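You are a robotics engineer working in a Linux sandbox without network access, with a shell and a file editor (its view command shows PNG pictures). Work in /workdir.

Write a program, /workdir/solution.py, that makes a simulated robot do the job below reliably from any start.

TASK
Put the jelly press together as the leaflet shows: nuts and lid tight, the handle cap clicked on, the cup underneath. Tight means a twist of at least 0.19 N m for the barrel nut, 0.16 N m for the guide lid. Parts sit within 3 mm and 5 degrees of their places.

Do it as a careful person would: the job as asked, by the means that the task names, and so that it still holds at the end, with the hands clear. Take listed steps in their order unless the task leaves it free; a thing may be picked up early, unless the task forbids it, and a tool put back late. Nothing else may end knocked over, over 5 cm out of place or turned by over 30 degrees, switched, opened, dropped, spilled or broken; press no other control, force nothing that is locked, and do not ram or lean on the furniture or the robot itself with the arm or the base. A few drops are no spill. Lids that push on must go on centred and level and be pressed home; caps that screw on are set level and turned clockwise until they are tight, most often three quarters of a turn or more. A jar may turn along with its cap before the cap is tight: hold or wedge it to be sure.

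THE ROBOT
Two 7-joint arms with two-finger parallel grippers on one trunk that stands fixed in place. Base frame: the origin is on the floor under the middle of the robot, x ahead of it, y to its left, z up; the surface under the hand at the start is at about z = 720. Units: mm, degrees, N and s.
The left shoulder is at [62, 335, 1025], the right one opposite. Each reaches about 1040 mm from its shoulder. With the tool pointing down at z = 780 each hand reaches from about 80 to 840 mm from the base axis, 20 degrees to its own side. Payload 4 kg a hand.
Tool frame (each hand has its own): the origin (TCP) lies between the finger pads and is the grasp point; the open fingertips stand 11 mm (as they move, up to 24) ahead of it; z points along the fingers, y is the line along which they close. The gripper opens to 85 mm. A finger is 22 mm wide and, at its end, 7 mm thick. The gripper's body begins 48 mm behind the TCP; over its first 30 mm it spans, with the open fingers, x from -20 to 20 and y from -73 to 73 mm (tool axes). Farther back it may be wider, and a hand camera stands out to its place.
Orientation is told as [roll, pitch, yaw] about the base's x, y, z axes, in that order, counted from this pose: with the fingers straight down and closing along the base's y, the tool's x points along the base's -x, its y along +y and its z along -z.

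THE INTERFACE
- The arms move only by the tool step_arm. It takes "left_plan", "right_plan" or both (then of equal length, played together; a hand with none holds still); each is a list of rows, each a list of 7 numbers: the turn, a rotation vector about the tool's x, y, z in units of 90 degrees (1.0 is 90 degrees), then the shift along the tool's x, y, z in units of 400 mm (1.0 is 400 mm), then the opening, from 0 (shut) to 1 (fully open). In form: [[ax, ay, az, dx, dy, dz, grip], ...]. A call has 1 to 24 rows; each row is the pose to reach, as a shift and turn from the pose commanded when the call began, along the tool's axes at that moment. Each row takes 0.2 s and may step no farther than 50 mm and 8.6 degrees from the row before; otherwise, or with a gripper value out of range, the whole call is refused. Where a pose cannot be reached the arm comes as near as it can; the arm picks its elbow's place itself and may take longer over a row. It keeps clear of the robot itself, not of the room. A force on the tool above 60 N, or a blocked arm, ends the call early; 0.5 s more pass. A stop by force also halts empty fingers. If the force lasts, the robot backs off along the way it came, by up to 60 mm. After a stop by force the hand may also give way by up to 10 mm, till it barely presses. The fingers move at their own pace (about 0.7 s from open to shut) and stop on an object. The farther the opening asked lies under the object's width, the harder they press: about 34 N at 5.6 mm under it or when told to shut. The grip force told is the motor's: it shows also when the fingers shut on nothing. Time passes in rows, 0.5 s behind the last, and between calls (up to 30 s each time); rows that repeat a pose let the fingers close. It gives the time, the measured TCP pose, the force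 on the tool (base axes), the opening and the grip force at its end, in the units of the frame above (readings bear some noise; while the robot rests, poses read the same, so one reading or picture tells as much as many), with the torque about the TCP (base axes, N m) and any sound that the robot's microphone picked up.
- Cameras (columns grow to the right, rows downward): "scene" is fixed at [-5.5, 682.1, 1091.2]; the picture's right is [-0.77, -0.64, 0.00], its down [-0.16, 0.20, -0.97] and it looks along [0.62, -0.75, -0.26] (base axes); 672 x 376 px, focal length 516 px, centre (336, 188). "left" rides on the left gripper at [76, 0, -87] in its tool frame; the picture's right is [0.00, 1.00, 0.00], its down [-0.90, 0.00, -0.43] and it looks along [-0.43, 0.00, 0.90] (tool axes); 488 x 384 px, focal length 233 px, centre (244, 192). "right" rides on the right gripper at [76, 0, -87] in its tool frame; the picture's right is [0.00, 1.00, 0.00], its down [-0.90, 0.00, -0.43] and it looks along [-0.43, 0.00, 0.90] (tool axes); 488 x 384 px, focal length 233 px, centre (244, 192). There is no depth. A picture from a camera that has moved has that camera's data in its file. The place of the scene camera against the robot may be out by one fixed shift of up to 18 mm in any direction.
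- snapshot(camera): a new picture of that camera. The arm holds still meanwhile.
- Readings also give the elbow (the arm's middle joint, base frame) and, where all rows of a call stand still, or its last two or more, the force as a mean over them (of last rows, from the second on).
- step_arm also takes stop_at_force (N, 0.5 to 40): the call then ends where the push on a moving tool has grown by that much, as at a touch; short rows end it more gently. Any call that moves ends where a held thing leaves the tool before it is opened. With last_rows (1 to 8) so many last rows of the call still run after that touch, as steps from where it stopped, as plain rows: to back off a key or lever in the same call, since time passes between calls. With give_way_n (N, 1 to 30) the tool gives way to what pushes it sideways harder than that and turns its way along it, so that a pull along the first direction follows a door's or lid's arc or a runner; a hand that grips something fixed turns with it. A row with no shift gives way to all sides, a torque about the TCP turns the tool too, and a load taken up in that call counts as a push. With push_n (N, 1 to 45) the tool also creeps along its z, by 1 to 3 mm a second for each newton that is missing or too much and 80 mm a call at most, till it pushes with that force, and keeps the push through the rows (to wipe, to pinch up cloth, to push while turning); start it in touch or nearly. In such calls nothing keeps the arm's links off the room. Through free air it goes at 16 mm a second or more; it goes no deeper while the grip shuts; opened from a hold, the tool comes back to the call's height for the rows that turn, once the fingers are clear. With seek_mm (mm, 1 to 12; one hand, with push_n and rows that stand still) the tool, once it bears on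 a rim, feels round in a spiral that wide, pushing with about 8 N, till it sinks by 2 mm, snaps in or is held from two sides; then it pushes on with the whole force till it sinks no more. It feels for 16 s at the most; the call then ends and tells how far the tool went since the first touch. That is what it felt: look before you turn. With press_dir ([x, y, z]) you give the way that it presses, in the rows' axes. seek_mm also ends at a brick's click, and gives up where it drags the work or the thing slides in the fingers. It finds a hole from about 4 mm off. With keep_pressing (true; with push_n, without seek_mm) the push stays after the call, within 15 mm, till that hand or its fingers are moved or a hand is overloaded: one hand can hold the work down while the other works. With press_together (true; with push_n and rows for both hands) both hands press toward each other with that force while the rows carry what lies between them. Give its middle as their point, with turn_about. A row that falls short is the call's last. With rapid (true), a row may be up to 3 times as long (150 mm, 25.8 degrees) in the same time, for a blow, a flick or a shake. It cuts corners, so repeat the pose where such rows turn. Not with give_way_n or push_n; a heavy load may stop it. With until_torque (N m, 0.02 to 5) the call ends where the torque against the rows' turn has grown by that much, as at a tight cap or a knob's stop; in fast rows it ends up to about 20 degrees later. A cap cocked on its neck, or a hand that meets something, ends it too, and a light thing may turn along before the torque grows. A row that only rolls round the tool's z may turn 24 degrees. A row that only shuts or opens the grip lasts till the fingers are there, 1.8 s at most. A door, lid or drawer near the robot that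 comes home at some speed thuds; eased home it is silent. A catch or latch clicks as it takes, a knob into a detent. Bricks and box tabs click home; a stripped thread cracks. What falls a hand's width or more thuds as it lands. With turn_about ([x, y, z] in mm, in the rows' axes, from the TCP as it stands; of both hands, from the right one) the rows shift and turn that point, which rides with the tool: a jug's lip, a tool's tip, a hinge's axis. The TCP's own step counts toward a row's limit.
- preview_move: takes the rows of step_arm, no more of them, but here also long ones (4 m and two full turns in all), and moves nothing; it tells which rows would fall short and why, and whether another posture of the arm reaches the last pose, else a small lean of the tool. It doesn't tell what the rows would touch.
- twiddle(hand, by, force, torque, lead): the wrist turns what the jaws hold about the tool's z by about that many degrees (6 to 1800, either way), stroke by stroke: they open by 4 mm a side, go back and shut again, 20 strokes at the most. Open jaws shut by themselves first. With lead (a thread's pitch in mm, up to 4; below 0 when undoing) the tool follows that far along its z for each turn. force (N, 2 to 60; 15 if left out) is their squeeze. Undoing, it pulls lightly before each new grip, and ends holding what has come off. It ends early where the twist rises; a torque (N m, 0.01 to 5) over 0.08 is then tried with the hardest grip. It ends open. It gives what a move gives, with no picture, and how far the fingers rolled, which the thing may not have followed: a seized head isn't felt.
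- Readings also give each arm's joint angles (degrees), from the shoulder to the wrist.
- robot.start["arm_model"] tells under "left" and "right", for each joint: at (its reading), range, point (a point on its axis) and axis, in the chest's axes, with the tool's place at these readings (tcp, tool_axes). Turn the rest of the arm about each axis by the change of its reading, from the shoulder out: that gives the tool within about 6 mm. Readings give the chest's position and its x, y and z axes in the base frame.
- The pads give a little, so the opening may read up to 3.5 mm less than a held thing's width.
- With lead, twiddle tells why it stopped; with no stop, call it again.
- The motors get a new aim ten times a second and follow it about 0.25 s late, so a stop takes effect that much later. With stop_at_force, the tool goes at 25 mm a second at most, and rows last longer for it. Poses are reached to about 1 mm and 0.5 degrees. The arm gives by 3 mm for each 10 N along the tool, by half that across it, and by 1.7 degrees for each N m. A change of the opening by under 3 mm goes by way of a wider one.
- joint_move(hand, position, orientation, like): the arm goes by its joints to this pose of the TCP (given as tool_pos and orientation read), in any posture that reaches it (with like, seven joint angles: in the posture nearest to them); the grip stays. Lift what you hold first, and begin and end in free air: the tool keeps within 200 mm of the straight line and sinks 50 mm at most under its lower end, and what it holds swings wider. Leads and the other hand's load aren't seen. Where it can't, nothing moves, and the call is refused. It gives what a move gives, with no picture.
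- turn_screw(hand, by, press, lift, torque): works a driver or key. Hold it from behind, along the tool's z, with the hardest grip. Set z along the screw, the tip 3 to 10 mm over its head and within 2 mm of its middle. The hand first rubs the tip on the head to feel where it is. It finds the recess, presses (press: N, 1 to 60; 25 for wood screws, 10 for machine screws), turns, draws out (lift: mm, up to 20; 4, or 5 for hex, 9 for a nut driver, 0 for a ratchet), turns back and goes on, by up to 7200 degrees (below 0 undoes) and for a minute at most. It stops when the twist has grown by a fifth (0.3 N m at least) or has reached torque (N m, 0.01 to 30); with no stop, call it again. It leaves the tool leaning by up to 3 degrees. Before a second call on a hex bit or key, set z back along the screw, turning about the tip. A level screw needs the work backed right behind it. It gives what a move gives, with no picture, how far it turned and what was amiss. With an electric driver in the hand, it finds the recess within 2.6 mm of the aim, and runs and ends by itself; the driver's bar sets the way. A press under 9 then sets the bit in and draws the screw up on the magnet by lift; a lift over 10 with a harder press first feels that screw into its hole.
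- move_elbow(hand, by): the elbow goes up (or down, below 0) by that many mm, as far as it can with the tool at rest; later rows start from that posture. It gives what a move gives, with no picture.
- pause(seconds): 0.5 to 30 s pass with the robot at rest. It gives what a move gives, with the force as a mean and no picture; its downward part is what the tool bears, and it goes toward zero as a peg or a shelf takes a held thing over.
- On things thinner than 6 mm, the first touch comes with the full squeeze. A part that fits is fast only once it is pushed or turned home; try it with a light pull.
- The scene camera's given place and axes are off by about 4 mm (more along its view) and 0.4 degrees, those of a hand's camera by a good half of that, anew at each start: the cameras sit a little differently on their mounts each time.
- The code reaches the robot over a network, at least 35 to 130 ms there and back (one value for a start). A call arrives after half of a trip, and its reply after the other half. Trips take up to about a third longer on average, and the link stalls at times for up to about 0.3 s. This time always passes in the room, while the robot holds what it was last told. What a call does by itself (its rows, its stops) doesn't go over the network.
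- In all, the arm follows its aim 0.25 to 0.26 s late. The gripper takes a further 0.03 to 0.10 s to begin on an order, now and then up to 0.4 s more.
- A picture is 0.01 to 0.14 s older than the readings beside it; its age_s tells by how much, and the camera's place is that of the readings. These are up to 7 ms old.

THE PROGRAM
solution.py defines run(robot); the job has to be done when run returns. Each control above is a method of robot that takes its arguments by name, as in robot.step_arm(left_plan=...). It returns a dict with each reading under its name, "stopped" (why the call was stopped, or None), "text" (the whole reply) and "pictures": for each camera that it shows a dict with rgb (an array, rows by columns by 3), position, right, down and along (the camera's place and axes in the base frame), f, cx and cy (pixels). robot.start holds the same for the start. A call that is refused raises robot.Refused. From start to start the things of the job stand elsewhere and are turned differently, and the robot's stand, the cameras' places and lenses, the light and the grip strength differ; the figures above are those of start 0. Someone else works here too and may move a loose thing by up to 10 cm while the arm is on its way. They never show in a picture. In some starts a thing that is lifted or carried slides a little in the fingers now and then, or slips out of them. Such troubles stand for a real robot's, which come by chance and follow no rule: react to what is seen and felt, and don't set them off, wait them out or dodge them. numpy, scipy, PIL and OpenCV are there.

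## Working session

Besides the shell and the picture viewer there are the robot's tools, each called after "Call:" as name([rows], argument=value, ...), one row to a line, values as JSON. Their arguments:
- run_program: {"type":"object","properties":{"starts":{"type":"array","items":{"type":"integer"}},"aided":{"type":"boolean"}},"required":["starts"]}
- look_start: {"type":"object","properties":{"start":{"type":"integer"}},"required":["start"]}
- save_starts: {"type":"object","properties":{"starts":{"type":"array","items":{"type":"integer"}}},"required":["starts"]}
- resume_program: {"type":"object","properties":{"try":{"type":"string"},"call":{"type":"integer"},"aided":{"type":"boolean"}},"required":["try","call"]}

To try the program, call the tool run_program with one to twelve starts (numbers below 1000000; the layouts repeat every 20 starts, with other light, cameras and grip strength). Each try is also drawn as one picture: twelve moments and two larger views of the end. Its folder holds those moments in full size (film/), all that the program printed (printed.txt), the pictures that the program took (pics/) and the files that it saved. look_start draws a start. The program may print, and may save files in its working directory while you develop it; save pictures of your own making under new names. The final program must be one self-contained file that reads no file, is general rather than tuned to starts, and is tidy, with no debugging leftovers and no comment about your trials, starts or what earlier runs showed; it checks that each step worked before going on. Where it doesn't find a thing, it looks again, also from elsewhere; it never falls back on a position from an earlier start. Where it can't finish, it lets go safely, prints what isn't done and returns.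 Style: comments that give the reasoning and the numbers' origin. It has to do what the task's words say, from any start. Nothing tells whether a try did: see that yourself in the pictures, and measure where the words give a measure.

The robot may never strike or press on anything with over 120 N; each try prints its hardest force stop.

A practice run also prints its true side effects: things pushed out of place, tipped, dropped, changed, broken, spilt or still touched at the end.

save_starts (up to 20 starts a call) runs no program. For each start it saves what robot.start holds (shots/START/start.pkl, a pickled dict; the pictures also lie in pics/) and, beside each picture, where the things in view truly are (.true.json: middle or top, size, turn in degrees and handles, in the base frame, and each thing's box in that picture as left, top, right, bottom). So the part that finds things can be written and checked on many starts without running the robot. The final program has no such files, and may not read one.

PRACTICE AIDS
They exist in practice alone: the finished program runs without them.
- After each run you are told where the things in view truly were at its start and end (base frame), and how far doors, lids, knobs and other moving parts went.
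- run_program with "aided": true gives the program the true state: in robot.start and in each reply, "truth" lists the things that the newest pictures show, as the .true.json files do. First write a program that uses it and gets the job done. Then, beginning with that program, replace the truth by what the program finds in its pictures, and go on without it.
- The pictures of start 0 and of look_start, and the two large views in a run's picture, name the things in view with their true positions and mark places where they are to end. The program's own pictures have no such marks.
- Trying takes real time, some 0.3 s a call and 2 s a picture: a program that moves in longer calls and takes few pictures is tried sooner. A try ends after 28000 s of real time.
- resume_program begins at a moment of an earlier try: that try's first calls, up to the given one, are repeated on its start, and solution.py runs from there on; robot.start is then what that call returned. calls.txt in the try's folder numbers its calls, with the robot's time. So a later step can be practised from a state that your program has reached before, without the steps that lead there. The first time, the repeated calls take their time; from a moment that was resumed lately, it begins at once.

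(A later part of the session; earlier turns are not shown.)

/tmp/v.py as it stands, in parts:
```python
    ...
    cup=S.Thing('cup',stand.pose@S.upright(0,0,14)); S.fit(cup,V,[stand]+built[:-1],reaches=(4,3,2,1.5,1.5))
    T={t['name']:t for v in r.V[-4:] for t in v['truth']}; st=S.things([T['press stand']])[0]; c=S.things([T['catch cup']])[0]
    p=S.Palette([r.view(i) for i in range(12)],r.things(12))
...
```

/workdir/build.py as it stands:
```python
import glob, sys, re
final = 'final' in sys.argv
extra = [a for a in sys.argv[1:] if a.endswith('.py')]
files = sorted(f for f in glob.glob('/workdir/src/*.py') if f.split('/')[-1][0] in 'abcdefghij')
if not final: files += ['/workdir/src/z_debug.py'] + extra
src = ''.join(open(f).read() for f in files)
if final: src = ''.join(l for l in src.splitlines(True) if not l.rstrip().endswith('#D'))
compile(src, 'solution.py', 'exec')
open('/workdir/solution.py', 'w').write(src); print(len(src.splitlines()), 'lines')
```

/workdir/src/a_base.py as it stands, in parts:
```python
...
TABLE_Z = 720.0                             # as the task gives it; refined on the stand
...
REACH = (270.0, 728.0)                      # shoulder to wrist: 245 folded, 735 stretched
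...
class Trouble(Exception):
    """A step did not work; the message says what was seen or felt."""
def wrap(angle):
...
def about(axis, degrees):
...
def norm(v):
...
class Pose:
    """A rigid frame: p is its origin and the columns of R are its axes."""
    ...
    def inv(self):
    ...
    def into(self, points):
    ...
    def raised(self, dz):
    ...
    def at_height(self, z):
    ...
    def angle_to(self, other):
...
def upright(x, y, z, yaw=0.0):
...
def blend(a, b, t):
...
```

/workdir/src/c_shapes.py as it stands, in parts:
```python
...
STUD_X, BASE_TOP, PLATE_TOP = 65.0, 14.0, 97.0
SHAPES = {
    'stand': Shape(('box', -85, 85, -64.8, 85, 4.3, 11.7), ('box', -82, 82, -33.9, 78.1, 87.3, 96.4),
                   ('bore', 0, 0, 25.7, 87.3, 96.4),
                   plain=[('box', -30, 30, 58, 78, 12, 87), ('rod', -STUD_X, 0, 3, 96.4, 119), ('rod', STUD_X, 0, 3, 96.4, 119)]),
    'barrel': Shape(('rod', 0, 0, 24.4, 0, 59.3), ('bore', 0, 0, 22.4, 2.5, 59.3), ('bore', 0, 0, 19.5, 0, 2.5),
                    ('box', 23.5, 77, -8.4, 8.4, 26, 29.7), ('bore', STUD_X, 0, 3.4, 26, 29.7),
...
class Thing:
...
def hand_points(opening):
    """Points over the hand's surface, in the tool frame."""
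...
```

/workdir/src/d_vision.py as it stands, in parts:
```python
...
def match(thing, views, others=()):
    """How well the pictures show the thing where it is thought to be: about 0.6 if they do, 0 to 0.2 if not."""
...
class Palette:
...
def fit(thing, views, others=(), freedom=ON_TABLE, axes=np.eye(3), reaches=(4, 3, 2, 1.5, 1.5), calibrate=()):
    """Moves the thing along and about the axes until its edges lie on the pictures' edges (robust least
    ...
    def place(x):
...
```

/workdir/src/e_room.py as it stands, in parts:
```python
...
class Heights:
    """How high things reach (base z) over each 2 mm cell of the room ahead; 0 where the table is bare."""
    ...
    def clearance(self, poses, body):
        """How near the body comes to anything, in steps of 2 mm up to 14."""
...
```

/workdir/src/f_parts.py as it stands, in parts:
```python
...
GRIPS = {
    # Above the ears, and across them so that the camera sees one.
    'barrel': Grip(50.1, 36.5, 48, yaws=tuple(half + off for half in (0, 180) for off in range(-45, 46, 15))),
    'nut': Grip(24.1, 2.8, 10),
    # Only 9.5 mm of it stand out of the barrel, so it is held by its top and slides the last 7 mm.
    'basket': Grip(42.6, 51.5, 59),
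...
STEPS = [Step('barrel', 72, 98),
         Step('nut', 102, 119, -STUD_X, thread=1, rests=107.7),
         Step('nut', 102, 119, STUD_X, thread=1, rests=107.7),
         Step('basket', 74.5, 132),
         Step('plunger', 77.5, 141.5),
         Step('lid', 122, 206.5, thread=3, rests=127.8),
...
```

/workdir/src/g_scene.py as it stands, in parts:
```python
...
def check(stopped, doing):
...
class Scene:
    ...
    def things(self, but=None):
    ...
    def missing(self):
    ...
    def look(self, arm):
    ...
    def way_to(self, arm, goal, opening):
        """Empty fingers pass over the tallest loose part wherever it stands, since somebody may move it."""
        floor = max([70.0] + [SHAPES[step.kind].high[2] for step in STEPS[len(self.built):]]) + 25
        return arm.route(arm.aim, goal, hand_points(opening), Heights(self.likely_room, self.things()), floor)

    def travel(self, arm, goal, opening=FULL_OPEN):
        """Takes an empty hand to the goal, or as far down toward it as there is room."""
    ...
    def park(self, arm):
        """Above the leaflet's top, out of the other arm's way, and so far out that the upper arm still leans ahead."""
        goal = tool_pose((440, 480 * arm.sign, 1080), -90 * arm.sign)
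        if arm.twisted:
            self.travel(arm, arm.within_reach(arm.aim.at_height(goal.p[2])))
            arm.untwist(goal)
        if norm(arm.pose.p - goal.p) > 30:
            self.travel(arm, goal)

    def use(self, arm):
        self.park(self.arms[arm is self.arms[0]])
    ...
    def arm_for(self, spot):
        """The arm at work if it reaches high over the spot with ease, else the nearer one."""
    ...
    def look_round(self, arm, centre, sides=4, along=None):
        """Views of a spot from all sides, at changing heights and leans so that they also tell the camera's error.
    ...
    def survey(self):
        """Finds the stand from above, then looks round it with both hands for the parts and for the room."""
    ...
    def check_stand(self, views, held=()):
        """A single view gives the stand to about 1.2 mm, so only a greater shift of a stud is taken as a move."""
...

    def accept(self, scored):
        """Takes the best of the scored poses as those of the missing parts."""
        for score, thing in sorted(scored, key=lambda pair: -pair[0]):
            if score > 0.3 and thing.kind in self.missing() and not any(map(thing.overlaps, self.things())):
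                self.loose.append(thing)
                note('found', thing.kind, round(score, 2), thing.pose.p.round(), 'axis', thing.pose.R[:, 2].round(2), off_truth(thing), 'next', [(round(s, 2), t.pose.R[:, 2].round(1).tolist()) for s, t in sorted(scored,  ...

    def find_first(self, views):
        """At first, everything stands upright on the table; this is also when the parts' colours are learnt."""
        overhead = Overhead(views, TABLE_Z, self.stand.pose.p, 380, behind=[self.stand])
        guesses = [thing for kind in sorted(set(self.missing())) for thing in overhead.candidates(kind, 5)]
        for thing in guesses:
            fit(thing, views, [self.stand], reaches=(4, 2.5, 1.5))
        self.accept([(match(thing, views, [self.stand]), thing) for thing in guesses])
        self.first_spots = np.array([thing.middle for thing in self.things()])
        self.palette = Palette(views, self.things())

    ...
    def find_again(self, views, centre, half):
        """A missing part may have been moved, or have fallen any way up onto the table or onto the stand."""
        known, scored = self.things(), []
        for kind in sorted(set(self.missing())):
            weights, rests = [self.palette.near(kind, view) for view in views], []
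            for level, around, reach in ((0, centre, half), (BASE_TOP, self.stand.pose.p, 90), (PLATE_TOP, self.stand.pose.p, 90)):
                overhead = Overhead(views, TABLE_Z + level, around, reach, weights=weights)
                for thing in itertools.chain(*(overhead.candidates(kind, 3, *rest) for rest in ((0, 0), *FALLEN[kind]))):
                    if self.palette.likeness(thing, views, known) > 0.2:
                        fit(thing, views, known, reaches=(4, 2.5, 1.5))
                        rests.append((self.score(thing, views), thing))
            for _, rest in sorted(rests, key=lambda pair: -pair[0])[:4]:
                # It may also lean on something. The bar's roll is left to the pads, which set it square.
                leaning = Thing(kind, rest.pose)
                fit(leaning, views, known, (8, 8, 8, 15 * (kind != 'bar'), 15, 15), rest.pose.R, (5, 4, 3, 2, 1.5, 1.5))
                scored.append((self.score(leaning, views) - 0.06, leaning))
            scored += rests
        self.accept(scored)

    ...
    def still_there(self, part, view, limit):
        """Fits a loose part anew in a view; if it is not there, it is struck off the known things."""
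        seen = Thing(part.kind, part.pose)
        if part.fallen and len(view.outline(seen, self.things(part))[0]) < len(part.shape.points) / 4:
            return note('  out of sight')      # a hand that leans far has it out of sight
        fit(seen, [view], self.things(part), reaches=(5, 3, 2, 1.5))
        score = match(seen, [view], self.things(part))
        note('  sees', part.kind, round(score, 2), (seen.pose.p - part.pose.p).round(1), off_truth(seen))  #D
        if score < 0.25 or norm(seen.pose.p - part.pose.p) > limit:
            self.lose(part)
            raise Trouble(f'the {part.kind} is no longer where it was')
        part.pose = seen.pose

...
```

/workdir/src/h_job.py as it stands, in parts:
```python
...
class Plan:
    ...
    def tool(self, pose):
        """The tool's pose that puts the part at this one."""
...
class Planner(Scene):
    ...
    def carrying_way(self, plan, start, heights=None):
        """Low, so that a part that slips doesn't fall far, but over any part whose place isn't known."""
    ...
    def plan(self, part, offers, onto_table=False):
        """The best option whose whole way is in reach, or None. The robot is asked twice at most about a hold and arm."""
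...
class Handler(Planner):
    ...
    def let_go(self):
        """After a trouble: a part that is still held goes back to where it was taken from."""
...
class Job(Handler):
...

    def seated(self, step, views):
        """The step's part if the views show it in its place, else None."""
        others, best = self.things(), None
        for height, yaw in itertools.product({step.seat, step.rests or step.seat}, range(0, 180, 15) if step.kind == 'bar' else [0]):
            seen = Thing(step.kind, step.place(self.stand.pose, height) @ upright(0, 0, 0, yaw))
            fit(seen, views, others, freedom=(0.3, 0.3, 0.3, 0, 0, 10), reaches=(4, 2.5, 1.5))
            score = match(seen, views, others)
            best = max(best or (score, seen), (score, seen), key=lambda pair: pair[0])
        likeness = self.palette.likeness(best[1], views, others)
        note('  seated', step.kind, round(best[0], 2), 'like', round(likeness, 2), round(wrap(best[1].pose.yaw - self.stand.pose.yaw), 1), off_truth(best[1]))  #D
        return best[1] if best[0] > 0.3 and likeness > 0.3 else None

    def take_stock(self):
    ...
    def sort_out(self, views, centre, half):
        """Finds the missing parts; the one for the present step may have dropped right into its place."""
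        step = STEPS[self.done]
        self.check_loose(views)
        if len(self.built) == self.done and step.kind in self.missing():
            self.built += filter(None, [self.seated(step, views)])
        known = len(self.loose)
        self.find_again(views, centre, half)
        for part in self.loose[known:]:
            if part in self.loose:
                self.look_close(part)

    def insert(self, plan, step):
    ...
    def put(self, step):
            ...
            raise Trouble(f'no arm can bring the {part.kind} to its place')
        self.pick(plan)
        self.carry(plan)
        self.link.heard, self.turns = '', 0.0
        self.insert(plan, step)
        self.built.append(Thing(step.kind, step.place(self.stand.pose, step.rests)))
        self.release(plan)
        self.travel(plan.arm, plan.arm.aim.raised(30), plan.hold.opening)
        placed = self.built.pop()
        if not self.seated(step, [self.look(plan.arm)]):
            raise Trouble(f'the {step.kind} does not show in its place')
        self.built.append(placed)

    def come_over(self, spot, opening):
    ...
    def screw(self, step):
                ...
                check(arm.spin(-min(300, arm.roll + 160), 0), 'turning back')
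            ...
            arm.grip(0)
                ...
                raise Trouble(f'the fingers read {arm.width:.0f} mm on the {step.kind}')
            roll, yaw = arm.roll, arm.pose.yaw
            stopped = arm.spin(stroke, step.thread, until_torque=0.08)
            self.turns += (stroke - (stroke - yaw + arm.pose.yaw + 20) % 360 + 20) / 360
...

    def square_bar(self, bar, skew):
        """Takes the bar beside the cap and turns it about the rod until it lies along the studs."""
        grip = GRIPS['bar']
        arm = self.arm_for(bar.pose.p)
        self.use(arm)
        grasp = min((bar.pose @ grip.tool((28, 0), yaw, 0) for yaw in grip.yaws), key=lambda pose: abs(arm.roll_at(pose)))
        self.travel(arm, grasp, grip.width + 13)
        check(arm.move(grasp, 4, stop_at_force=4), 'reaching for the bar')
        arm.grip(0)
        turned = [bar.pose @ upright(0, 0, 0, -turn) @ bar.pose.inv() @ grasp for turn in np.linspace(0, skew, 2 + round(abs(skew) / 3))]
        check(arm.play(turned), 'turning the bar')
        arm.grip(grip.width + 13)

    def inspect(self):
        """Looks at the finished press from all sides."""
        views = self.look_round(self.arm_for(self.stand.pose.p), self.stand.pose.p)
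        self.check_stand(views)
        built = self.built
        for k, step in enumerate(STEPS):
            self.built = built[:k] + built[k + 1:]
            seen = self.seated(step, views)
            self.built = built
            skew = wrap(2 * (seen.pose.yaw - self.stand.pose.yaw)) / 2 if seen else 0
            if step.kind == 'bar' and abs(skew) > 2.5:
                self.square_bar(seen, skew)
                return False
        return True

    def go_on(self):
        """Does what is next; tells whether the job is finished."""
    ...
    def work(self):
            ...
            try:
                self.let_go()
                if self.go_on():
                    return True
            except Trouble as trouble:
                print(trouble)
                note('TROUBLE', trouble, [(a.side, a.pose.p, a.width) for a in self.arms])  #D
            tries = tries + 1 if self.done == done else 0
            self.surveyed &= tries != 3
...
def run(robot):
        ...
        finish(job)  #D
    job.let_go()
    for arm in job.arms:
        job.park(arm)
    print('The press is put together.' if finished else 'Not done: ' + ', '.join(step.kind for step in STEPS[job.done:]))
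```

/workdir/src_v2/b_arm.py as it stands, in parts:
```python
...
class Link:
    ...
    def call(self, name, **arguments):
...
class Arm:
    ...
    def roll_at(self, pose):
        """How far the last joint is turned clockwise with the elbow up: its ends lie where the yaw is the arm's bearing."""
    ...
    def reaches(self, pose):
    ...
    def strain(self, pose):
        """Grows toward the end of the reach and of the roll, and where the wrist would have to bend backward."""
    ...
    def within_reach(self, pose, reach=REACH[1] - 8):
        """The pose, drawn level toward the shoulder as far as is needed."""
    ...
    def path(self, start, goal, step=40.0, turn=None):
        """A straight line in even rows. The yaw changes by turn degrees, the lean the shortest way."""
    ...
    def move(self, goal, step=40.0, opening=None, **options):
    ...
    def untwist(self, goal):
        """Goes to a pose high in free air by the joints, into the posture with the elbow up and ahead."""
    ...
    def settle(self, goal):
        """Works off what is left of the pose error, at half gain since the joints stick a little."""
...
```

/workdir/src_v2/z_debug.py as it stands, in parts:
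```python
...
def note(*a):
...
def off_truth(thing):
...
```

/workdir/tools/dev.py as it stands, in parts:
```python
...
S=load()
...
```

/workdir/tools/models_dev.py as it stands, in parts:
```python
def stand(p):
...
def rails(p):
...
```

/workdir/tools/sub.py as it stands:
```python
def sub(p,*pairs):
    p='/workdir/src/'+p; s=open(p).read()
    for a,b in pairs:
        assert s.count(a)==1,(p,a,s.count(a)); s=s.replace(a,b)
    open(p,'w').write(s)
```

```bash
cd /workdir && sed -i 's/S\.things(/things(/g' /tmp/v.py && time python3 /tmp/v.py
```

```text
34 seen [-0.2  1.2] 0.7 true [-0.1  0.8] 0.0 barr 0.47/0.37 nut 0.56/0.91 nut 0.57/0.89 bask 0.00/0.00 plun 0.38/0.06 lid 0.64/0.91 bar 0.72/0.80 cap 0.57/0.92 cup 0.57/0.56
       barr 0.68/0.43 nut 0.57/0.89 nut 0.59/0.87 bask 0.76/0.81 plun 0.64/0.23 lid 0.71/0.89 bar 0.75/0.89 cap 0.54/0.89 cup 0.53/0.80
1 seen [-0.8 -0.9] 1.7 true [0.7 0.6] 0.0 barr 0.35/0.31 nut 0.49/0.92 nut 0.50/0.94 bask 0.00/0.00 plun 0.32/0.10 lid 0.56/0.92 bar 0.60/0.85 cap 0.50/0.94 cup 0.45/0.62
       barr 0.67/0.74 nut 0.47/0.89 nut 0.5/0.91 bask 0.59/0.81 plun 0.52/0.10 lid 0.63/0.84 bar 0.69/0.85 cap 0.55/0.90 cup 0.51/0.82
3 seen [2.2 1.8] -1.9 true [0.1 1.6] 1.0 barr 0.40/0.33 nut 0.53/0.89 nut 0.48/0.92 bask 0.00/0.00 plun 0.34/0.15 lid 0.66/0.90 bar 0.62/0.90 cap 0.54/0.94 cup 0.49/0.60
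       barr 0.55/0.60 nut 0.43/0.90 nut 0.48/0.90 bask 0.75/0.77 plun 0.59/0.14 lid 0.64/0.89 bar 0.64/0.85 cap 0.44/0.90 cup 0.4/0.85
7 seen [-0.3  0.3] 0.3 true [-1.   0.7] 0.0 barr 0.43/0.30 nut 0.54/0.91 nut 0.56/0.94 bask 0.00/0.00 plun 0.33/0.03 lid 0.61/0.90 bar 0.67/0.83 cap 0.56/0.92 cup 0.62/0.51
       barr 0.64/0.45 nut 0.55/0.90 nut 0.47/0.90 bask 0.76/0.77 plun 0.63/0.12 lid 0.71/0.91 bar 0.77/0.90 cap 0.55/0.90 cup 0.57/0.82
16 seen [-1.   1.5] 0.7 true [-1.1  1.6] 1.0 barr 0.38/0.26 nut 0.50/0.91 nut 0.50/0.93 bask 0.00/0.00 plun 0.15/0.03 lid 0.63/0.89 bar 0.63/0.61 cap 0.49/0.93 cup 0.47/0.73
       barr 0.58/0.64 nut 0.43/0.91 nut 0.4/0.89 bask 0.67/0.86 plun 0.51/0.13 lid 0.71/0.88 bar 0.75/0.91 cap 0.38/0.88 cup 0.41/0.88
26 seen [ 0.8 -1.6] 0.4 true [ 0.7 -1.5] 0.0 barr 0.41/0.42 nut 0.50/0.93 nut 0.57/0.86 bask 0.00/0.00 plun 0.37/0.07 lid 0.60/0.94 bar 0.49/0.80 cap 0.61/0.94 cup 0.48/0.62
       barr 0.7/0.63 nut 0.47/0.87 nut 0.48/0.90 bask 0.66/0.88 plun 0.63/0.17 lid 0.67/0.90 bar 0.64/0.78 cap 0.45/0.90 cup 0.58/0.84
30 seen [0.6 1.1] 0.1 true [0.9 0.7] 0.0 barr 0.43/0.40 nut 0.48/0.90 nut 0.56/0.92 bask 0.00/0.00 plun 0.39/0.11 lid 0.65/0.92 bar 0.49/0.85 cap 0.59/0.94 cup 0.57/0.65
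       barr 0.67/0.52 nut 0.57/0.89 nut 0.48/0.90 bask 0.78/0.79 plun 0.5/0.14 lid 0.68/0.90 bar 0.68/0.80 cap 0.53/0.89 cup 0.55/0.84
11 seen [-0.6 -3. ] 0.1 true [-0.  -3.3] 0.0 barr 0.43/0.42 nut 0.51/0.95 nut 0.58/0.89 bask 0.00/0.00 plun 0.37/0.08 lid 0.63/0.90 bar 0.59/0.74 cap 0.57/0.95 cup 0.52/0.52
       barr 0.65/0.64 nut 0.52/0.88 nut 0.46/0.91 bask 0.65/0.85 plun 0.66/0.18 lid 0.7/0.90 bar 0.72/0.90 cap 0.52/0.91 cup 0.54/0.88
2 seen [1.5 0.4] -0.6 true [1.  0.7] 0.0 barr 0.41/0.45 nut 0.52/0.91 nut 0.54/0.93 bask 0.00/0.00 plun 0.36/0.04 lid 0.63/0.90 bar 0.69/0.78 cap 0.53/0.92 cup 0.49/0.53
       barr 0.7/0.56 nut 0.46/0.91 nut 0.56/0.91 bask 0.66/0.76 plun 0.68/0.16 lid 0.67/0.88 bar 0.75/0.87 cap 0.5/0.77 cup 0.51/0.79
13 seen [0.  0.7] 0.4 true [-0.3  0.7] 0.0 barr 0.45/0.23 nut 0.50/0.92 nut 0.58/0.91 bask 0.00/0.00 plun 0.34/0.05 lid 0.62/0.93 bar 0.74/0.91 cap 0.63/0.95 cup 0.59/0.66
       barr 0.6/0.45 nut 0.5/0.90 nut 0.46/0.90 bask 0.65/0.78 plun 0.65/0.14 lid 0.68/0.89 bar 0.76/0.92 cap 0.59/0.90 cup 0.52/0.85
real	0m15.157s
user	0m14.856s
sys	0m0.259s
```

```bash
cd /workdir && cat > /tmp/ed.py <<'EOF'
import sys; sys.path.insert(0,'tools')
from sub import sub
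sub('g_scene.py',
('''        """Empty fingers pass over the tallest loose part wherever it stands, since somebody may move it."""
        floor = max([70.0] + [SHAPES[step.kind].high[2] for step in STEPS[len(self.built):]]) + 25
        return arm.route(arm.aim, goal, hand_points(opening), Heights(self.likely_room, self.things()), floor)
''','''        """Empty fingers pass over the tallest loose part wherever it stands, since somebody may move it,
        and over a part that was lost as if it stood on the top plate."""
        tops = [SHAPES[step.kind].high[2] for step in STEPS[len(self.built):]]
        tops += [PLATE_TOP + SHAPES[kind].high[2] for kind in self.missing() if self.palette]
        return arm.route(arm.aim, goal, hand_points(opening), Heights(self.likely_room, self.things()), max([70, *tops]) + 25)
'''),
('''            arm.untwist(goal)
''','''            try:
                arm.untwist(goal)
            except Trouble as refusal:      # the posture is only awkward, so the work can go on in it
                print(refusal)
'''),
('''    def accept(self, scored):
        """Takes the best of the scored poses as those of the missing parts."""''','''    def accept(self, scored, least):
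        """Takes the best of the scored poses as those of the missing parts."""'''),
('if score > 0.3 and thing.kind','if score > least and thing.kind'),
('for thing in guesses])\n        self.first','for thing in guesses], 0.33)\n        self.first'),
('self.accept(scored)','self.accept(scored, 0.26)'),
('''            return note('  out of sight')      # a hand that leans far has it out of sight
''','''            note('  out of sight')  #D
            return      # a hand that leans far has it out of sight
'''))
sub('h_job.py',
('''    def seated(self, step, views):
        """The step's part if the views show it in its place, else None."""
        others, best = self.things(), None
        for height, yaw in itertools.product({step.seat, step.rests or step.seat}, range(0, 180, 15) if step.kind == 'bar' else [0]):
            seen = Thing(step.kind, step.place(self.stand.pose, height) @ upright(0, 0, 0, yaw))
            fit(seen, views, others, freedom=(0.3, 0.3, 0.3, 0, 0, 10), reaches=(4, 2.5, 1.5))
            score = match(seen, views, others)
            best = max(best or (score, seen), (score, seen), key=lambda pair: pair[0])
        likeness = self.palette.likeness(best[1], views, others)
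        note('  seated', step.kind, round(best[0], 2), 'like', round(likeness, 2), round(wrap(best[1].pose.yaw - self.stand.pose.yaw), 1), off_truth(best[1]))  #D
        return best[1] if best[0] > 0.3 and likeness > 0.3 else None
''','''    def seated(self, step, views, but=None):
        """The step's part if the views show it in its place, else None. Only the cup has play there."""
        others, play = self.things(but), 3 if step.kind == 'cup' else 0.3
        guesses = [Thing(step.kind, step.place(self.stand.pose, height) @ upright(0, 0, 0, yaw))
                   for height in {step.seat, step.rests or step.seat} for yaw in range(0, 180, 15 if step.kind == 'bar' else 180)]
        for guess in guesses:
            fit(guess, views, others, freedom=(play, play, 0.3, 0, 0, 10), reaches=(4, 2.5, 1.5))
        seen = max(guesses, key=lambda guess: match(guess, views, others))
        note('  seated', step.kind, round(match(seen, views, others), 2), 'like', round(self.palette.likeness(seen, views, others), 2), self.stand.pose.into(seen.pose.p).round(1), round(wrap(seen.pose.yaw - self.stand.pose.yaw), 1), off_truth(seen))  #D
        # The empty barrel's edges can pass for the basket's, so that has to show its colour too.
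        if match(seen, views, others) > 0.3 and (step.kind != 'basket' or self.palette.likeness(seen, views, others) > 0.3):
            return seen
        return None
'''),
('''        placed = self.built.pop()
        if not self.seated(step, [self.look(plan.arm)]):
            raise Trouble(f'the {step.kind} does not show in its place')
        self.built.append(placed)
''','''        if not self.seated(step, [self.look(plan.arm)], but=self.built[-1]):
            self.doubt = self.built.pop().pose.p
            raise Trouble(f'the {step.kind} does not show in its place')
'''),
('''            roll, yaw = arm.roll, arm.pose.yaw
''','''            yaw = arm.pose.yaw
            roll = arm.roll  #D
'''),
('''    def square_bar(self, bar, skew):
        """Takes the bar beside the cap and turns it about the rod until it lies along the studs."""
        grip = GRIPS['bar']
        arm = self.arm_for(bar.pose.p)
        self.use(arm)
        grasp = min((bar.pose @ grip.tool((28, 0), yaw, 0) for yaw in grip.yaws), key=lambda pose: abs(arm.roll_at(pose)))
        self.travel(arm, grasp, grip.width + 13)
        check(arm.move(grasp, 4, stop_at_force=4), 'reaching for the bar')
        arm.grip(0)
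        turned = [bar.pose @ upright(0, 0, 0, -turn) @ bar.pose.inv() @ grasp for turn in np.linspace(0, skew, 2 + round(abs(skew) / 3))]
        check(arm.play(turned), 'turning the bar')
        arm.grip(grip.width + 13)
''','''    def adjust(self, seen, place):
        """Takes the bar beside the cap, or the cup by its handle, and moves it the last bit to its place."""
        grip = GRIPS[seen.kind]
        holds = [(x, 0, yaw, 0) for x in (28, -28) for yaw in grip.yaws] if seen.kind == 'bar' else [(*grip.spots[0], 90, -22)]
        grasps = [seen.pose @ grip.tool((x, y), yaw, pitch) for x, y, yaw, pitch in holds]
        options = [(arm, grasp) for arm in self.arms for grasp in grasps if arm.reaches(grasp)]
        if not options:
            raise Trouble(f'no arm can set the {seen.kind} straight')
        arm, grasp = min(options, key=lambda option: option[0].strain(option[1]) + abs(option[0].roll_at(option[1])) / 180)
        self.use(arm)
        self.travel(arm, grasp, grip.width + 13)
        check(arm.move(grasp, 4, stop_at_force=4), f'reaching for the {seen.kind}')
        arm.settle(grasp)
        arm.grip(0)
        held, rows = seen.pose.inv() @ arm.aim, 4 + round(seen.pose.angle_to(place) / 3)
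        arm.play([blend(seen.pose, place, (row + 1) / rows) @ held for row in range(rows)], stop_at_force=6)
        arm.grip(grip.width + 13)
        check(arm.move(arm.aim.raised(24), 8), 'letting go')
'''),
('''        """Looks at the finished press from all sides."""
        views = self.look_round(self.arm_for(self.stand.pose.p), self.stand.pose.p)
        self.check_stand(views)
        built = self.built
        for k, step in enumerate(STEPS):
            self.built = built[:k] + built[k + 1:]
            seen = self.seated(step, views)
            self.built = built
            skew = wrap(2 * (seen.pose.yaw - self.stand.pose.yaw)) / 2 if seen else 0
            if step.kind == 'bar' and abs(skew) > 2.5:
                self.square_bar(seen, skew)
                return False
        return True
''','''        """Looks at the finished press from all sides; the barrel and what is in it hardly show any more. The bar can
        turn on its rod and the cup slide between its rails, so these are held to two thirds of the task's limits."""
        views = self.look_round(self.arm_for(self.stand.pose.p), self.stand.pose.p)
        self.check_stand(views)
        for step, thing in zip(STEPS, self.built):
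            if step.kind not in ('barrel', 'basket', 'plunger'):
                seen = self.seated(step, views, but=thing)
                if not seen:
                    raise Trouble(f'the {step.kind} does not show in its place')
                off = thing.pose.inv() @ seen.pose
                skew = wrap(2 * off.yaw) / 2
                if step.kind in ('bar', 'cup') and (abs(skew) > 3.3 or abs(off.p[1]) > 2):
                    self.adjust(seen, Pose(thing.pose.p, about('z', -skew) @ seen.pose.R).at_height(seen.pose.p[2]))
                    return False
        return True
'''),
('''        step = STEPS[self.done]
        if not self.surveyed or self.doubt''','''        step = STEPS[self.done]
        if not self.surveyed or self.doubt'''),
('''            try:
                self.let_go()
                if self.go_on():
                    return True
''','''            try:
                self.let_go()
                if not self.surveyed and self.done == len(STEPS):
                    self.survey()
                if self.go_on():
                    return True
'''),
('''    job.let_go()
    for arm in job.arms:
        job.park(arm)
    print('The press is put together.' if finished else 'Not done: ' + ', '.join(step.kind for step in STEPS[job.done:]))
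''','''    for clear in (job.let_go, lambda: job.park(job.arms[0]), lambda: job.park(job.arms[1])):
        try:
            clear()
        except Trouble as trouble:
            print(trouble)
    left = [step.kind for step in STEPS[job.done:]] + ['the last check']
    print('The press is put together.' if finished else 'Not done: ' + ', '.join(left))
'''))
EOF
python3 /tmp/ed.py && cat > src/x_inject.py <<'EOF'


# dev only: drops parts on purpose on the way, to try the recovery
def drop_on_way(job, plan, dice, lowest=30):
    arm = plan.arm
    route = job.carrying_way(plan, arm.aim)
    poses = [arm.within_reach(pose, REACH[1] + 5) for pose in arm.path(arm.aim, route[0], 22)] + route[1:]
    fine, at = [], arm.aim
    for pose in poses:
        n = max(1, math.ceil(max(norm(pose.p - at.p) / 48, at.angle_to(pose) / 8.4)))
        fine += [blend(at, pose, (k + 1) / n) for k in range(n)]; at = pose
    high = [k for k, pose in enumerate(fine) if (pose @ plan.in_hand).p[2] > TABLE_Z + lowest] or [len(fine) - 1]
    k = min(int(dice.choice(high)) - 1, len(fine) - 1); k = max(k, 0)
    first = max(0, k - 12)
    if first: arm.play(fine[:first])
    rest = (fine[k:k + 4] + [fine[-1]] * 4)[:4]
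    rows = arm.rows(fine[first:k], 0) + arm.rows(rest, min(85, plan.hold.width + 8))
    reply = job.link.call('step_arm', **{arm.side + '_plan': rows})
    arm.aim = arm.pose; arm.opening = min(85, plan.hold.width + 8)
    arm.grip(0)
    note('DROP', plan.part.kind, k, 'of', len(fine), 'from', job.stand.pose.into((fine[min(k + 1, len(fine) - 1)] @ plan.in_hand).p).round())


_carry, _init, _slide = Job.carry, Job.__init__, Job.slide_home
def init(self, robot):
    _init(self, robot)
    s = robot.start
    self.dice = np.random.default_rng(int(abs(s['left_tool_pos'][0] * 10 + s['right_wrist_force'][0] * 1000 + s['left_wrist_force'][1] * 100)) + SEED)
    w = np.array([3, 0.5, 0.5, 3, 2, 1.5, 3, 0.5, 1.5])
    self.drops = set(self.dice.choice(9, 2, replace=False, p=w / w.sum()).tolist())
    self.short = self.dice.random() < 0.3
def carry(self, plan):
    if self.done in self.drops and plan.part.kind == STEPS[self.done].kind and plan.way[0].p[2] > TABLE_Z + 20 and not plan.part.fallen:
        self.drops.remove(self.done); drop_on_way(self, plan, self.dice)
        raise Trouble('dropped')
    _carry(self, plan)
def slide_home(self, plan):
    if self.short: note('NO SLIDE')
    else: _slide(self, plan)
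Job.carry, Job.__init__, Job.slide_home = carry, init, slide_home
SEED = 0
EOF
python3 build.py src/x_inject.py && cat > /tmp/c.py <<'EOF'
import sys; sys.path.insert(0,'/workdir/tools')
from dev import *
st=S.upright(500,0,720,20)
built=[S.Thing('stand',st)]+[S.Thing(s.kind,s.place(st)) for s in S.STEPS]
for kind,holds in (('cup',[(0,-71,90,p) for p in(-8,-14,-22,-30)]),('bar',[(28,0,0,0),(28,0,180,0)])):
    t=[b for b in built if b.kind==kind][0]; H=S.Heights(None,[b for b in built if b is not t]); g=S.GRIPS[kind]
    H.grid[H.grid<t.pose.p[2]]=0
    print(kind,H.clearance([t.pose@g.tool((x,y),a,p) for x,y,a,p in holds],S.hand_points(g.width+13)))
EOF
python3 /tmp/c.py
```

```text
1766 lines
cup [ 2. 10. 14. 14.]
bar [10. 10.]
```

```bash
cd /workdir && cat > /tmp/ed.py <<'EOF'
import sys; sys.path.insert(0,'tools')
from sub import sub
sub('h_job.py',
('''                if not self.surveyed and self.done == len(STEPS):
                    self.survey()
''',''),
('''        views = self.look_round(self.arm_for(self.stand.pose.p), self.stand.pose.p)
        self.check_stand(views)
''','''        if not self.surveyed:
            self.survey()
        views = self.look_round(self.arm_for(self.stand.pose.p), self.stand.pose.p)
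        self.check_stand(views)
'''),
('''freedom=(play, play, 0.3, 0, 0, 10), reaches=(4, 2.5, 1.5))''','''(0.3, play, 0.3, 0, 0, 10), self.stand.pose.R, reaches=(4, 2.5, 1.5))'''),
("Only the cup has play there.","Only the cup has play, along its rails."))
EOF
python3 /tmp/ed.py && python3 build.py src/x_inject.py
```

```text
1766 lines
```

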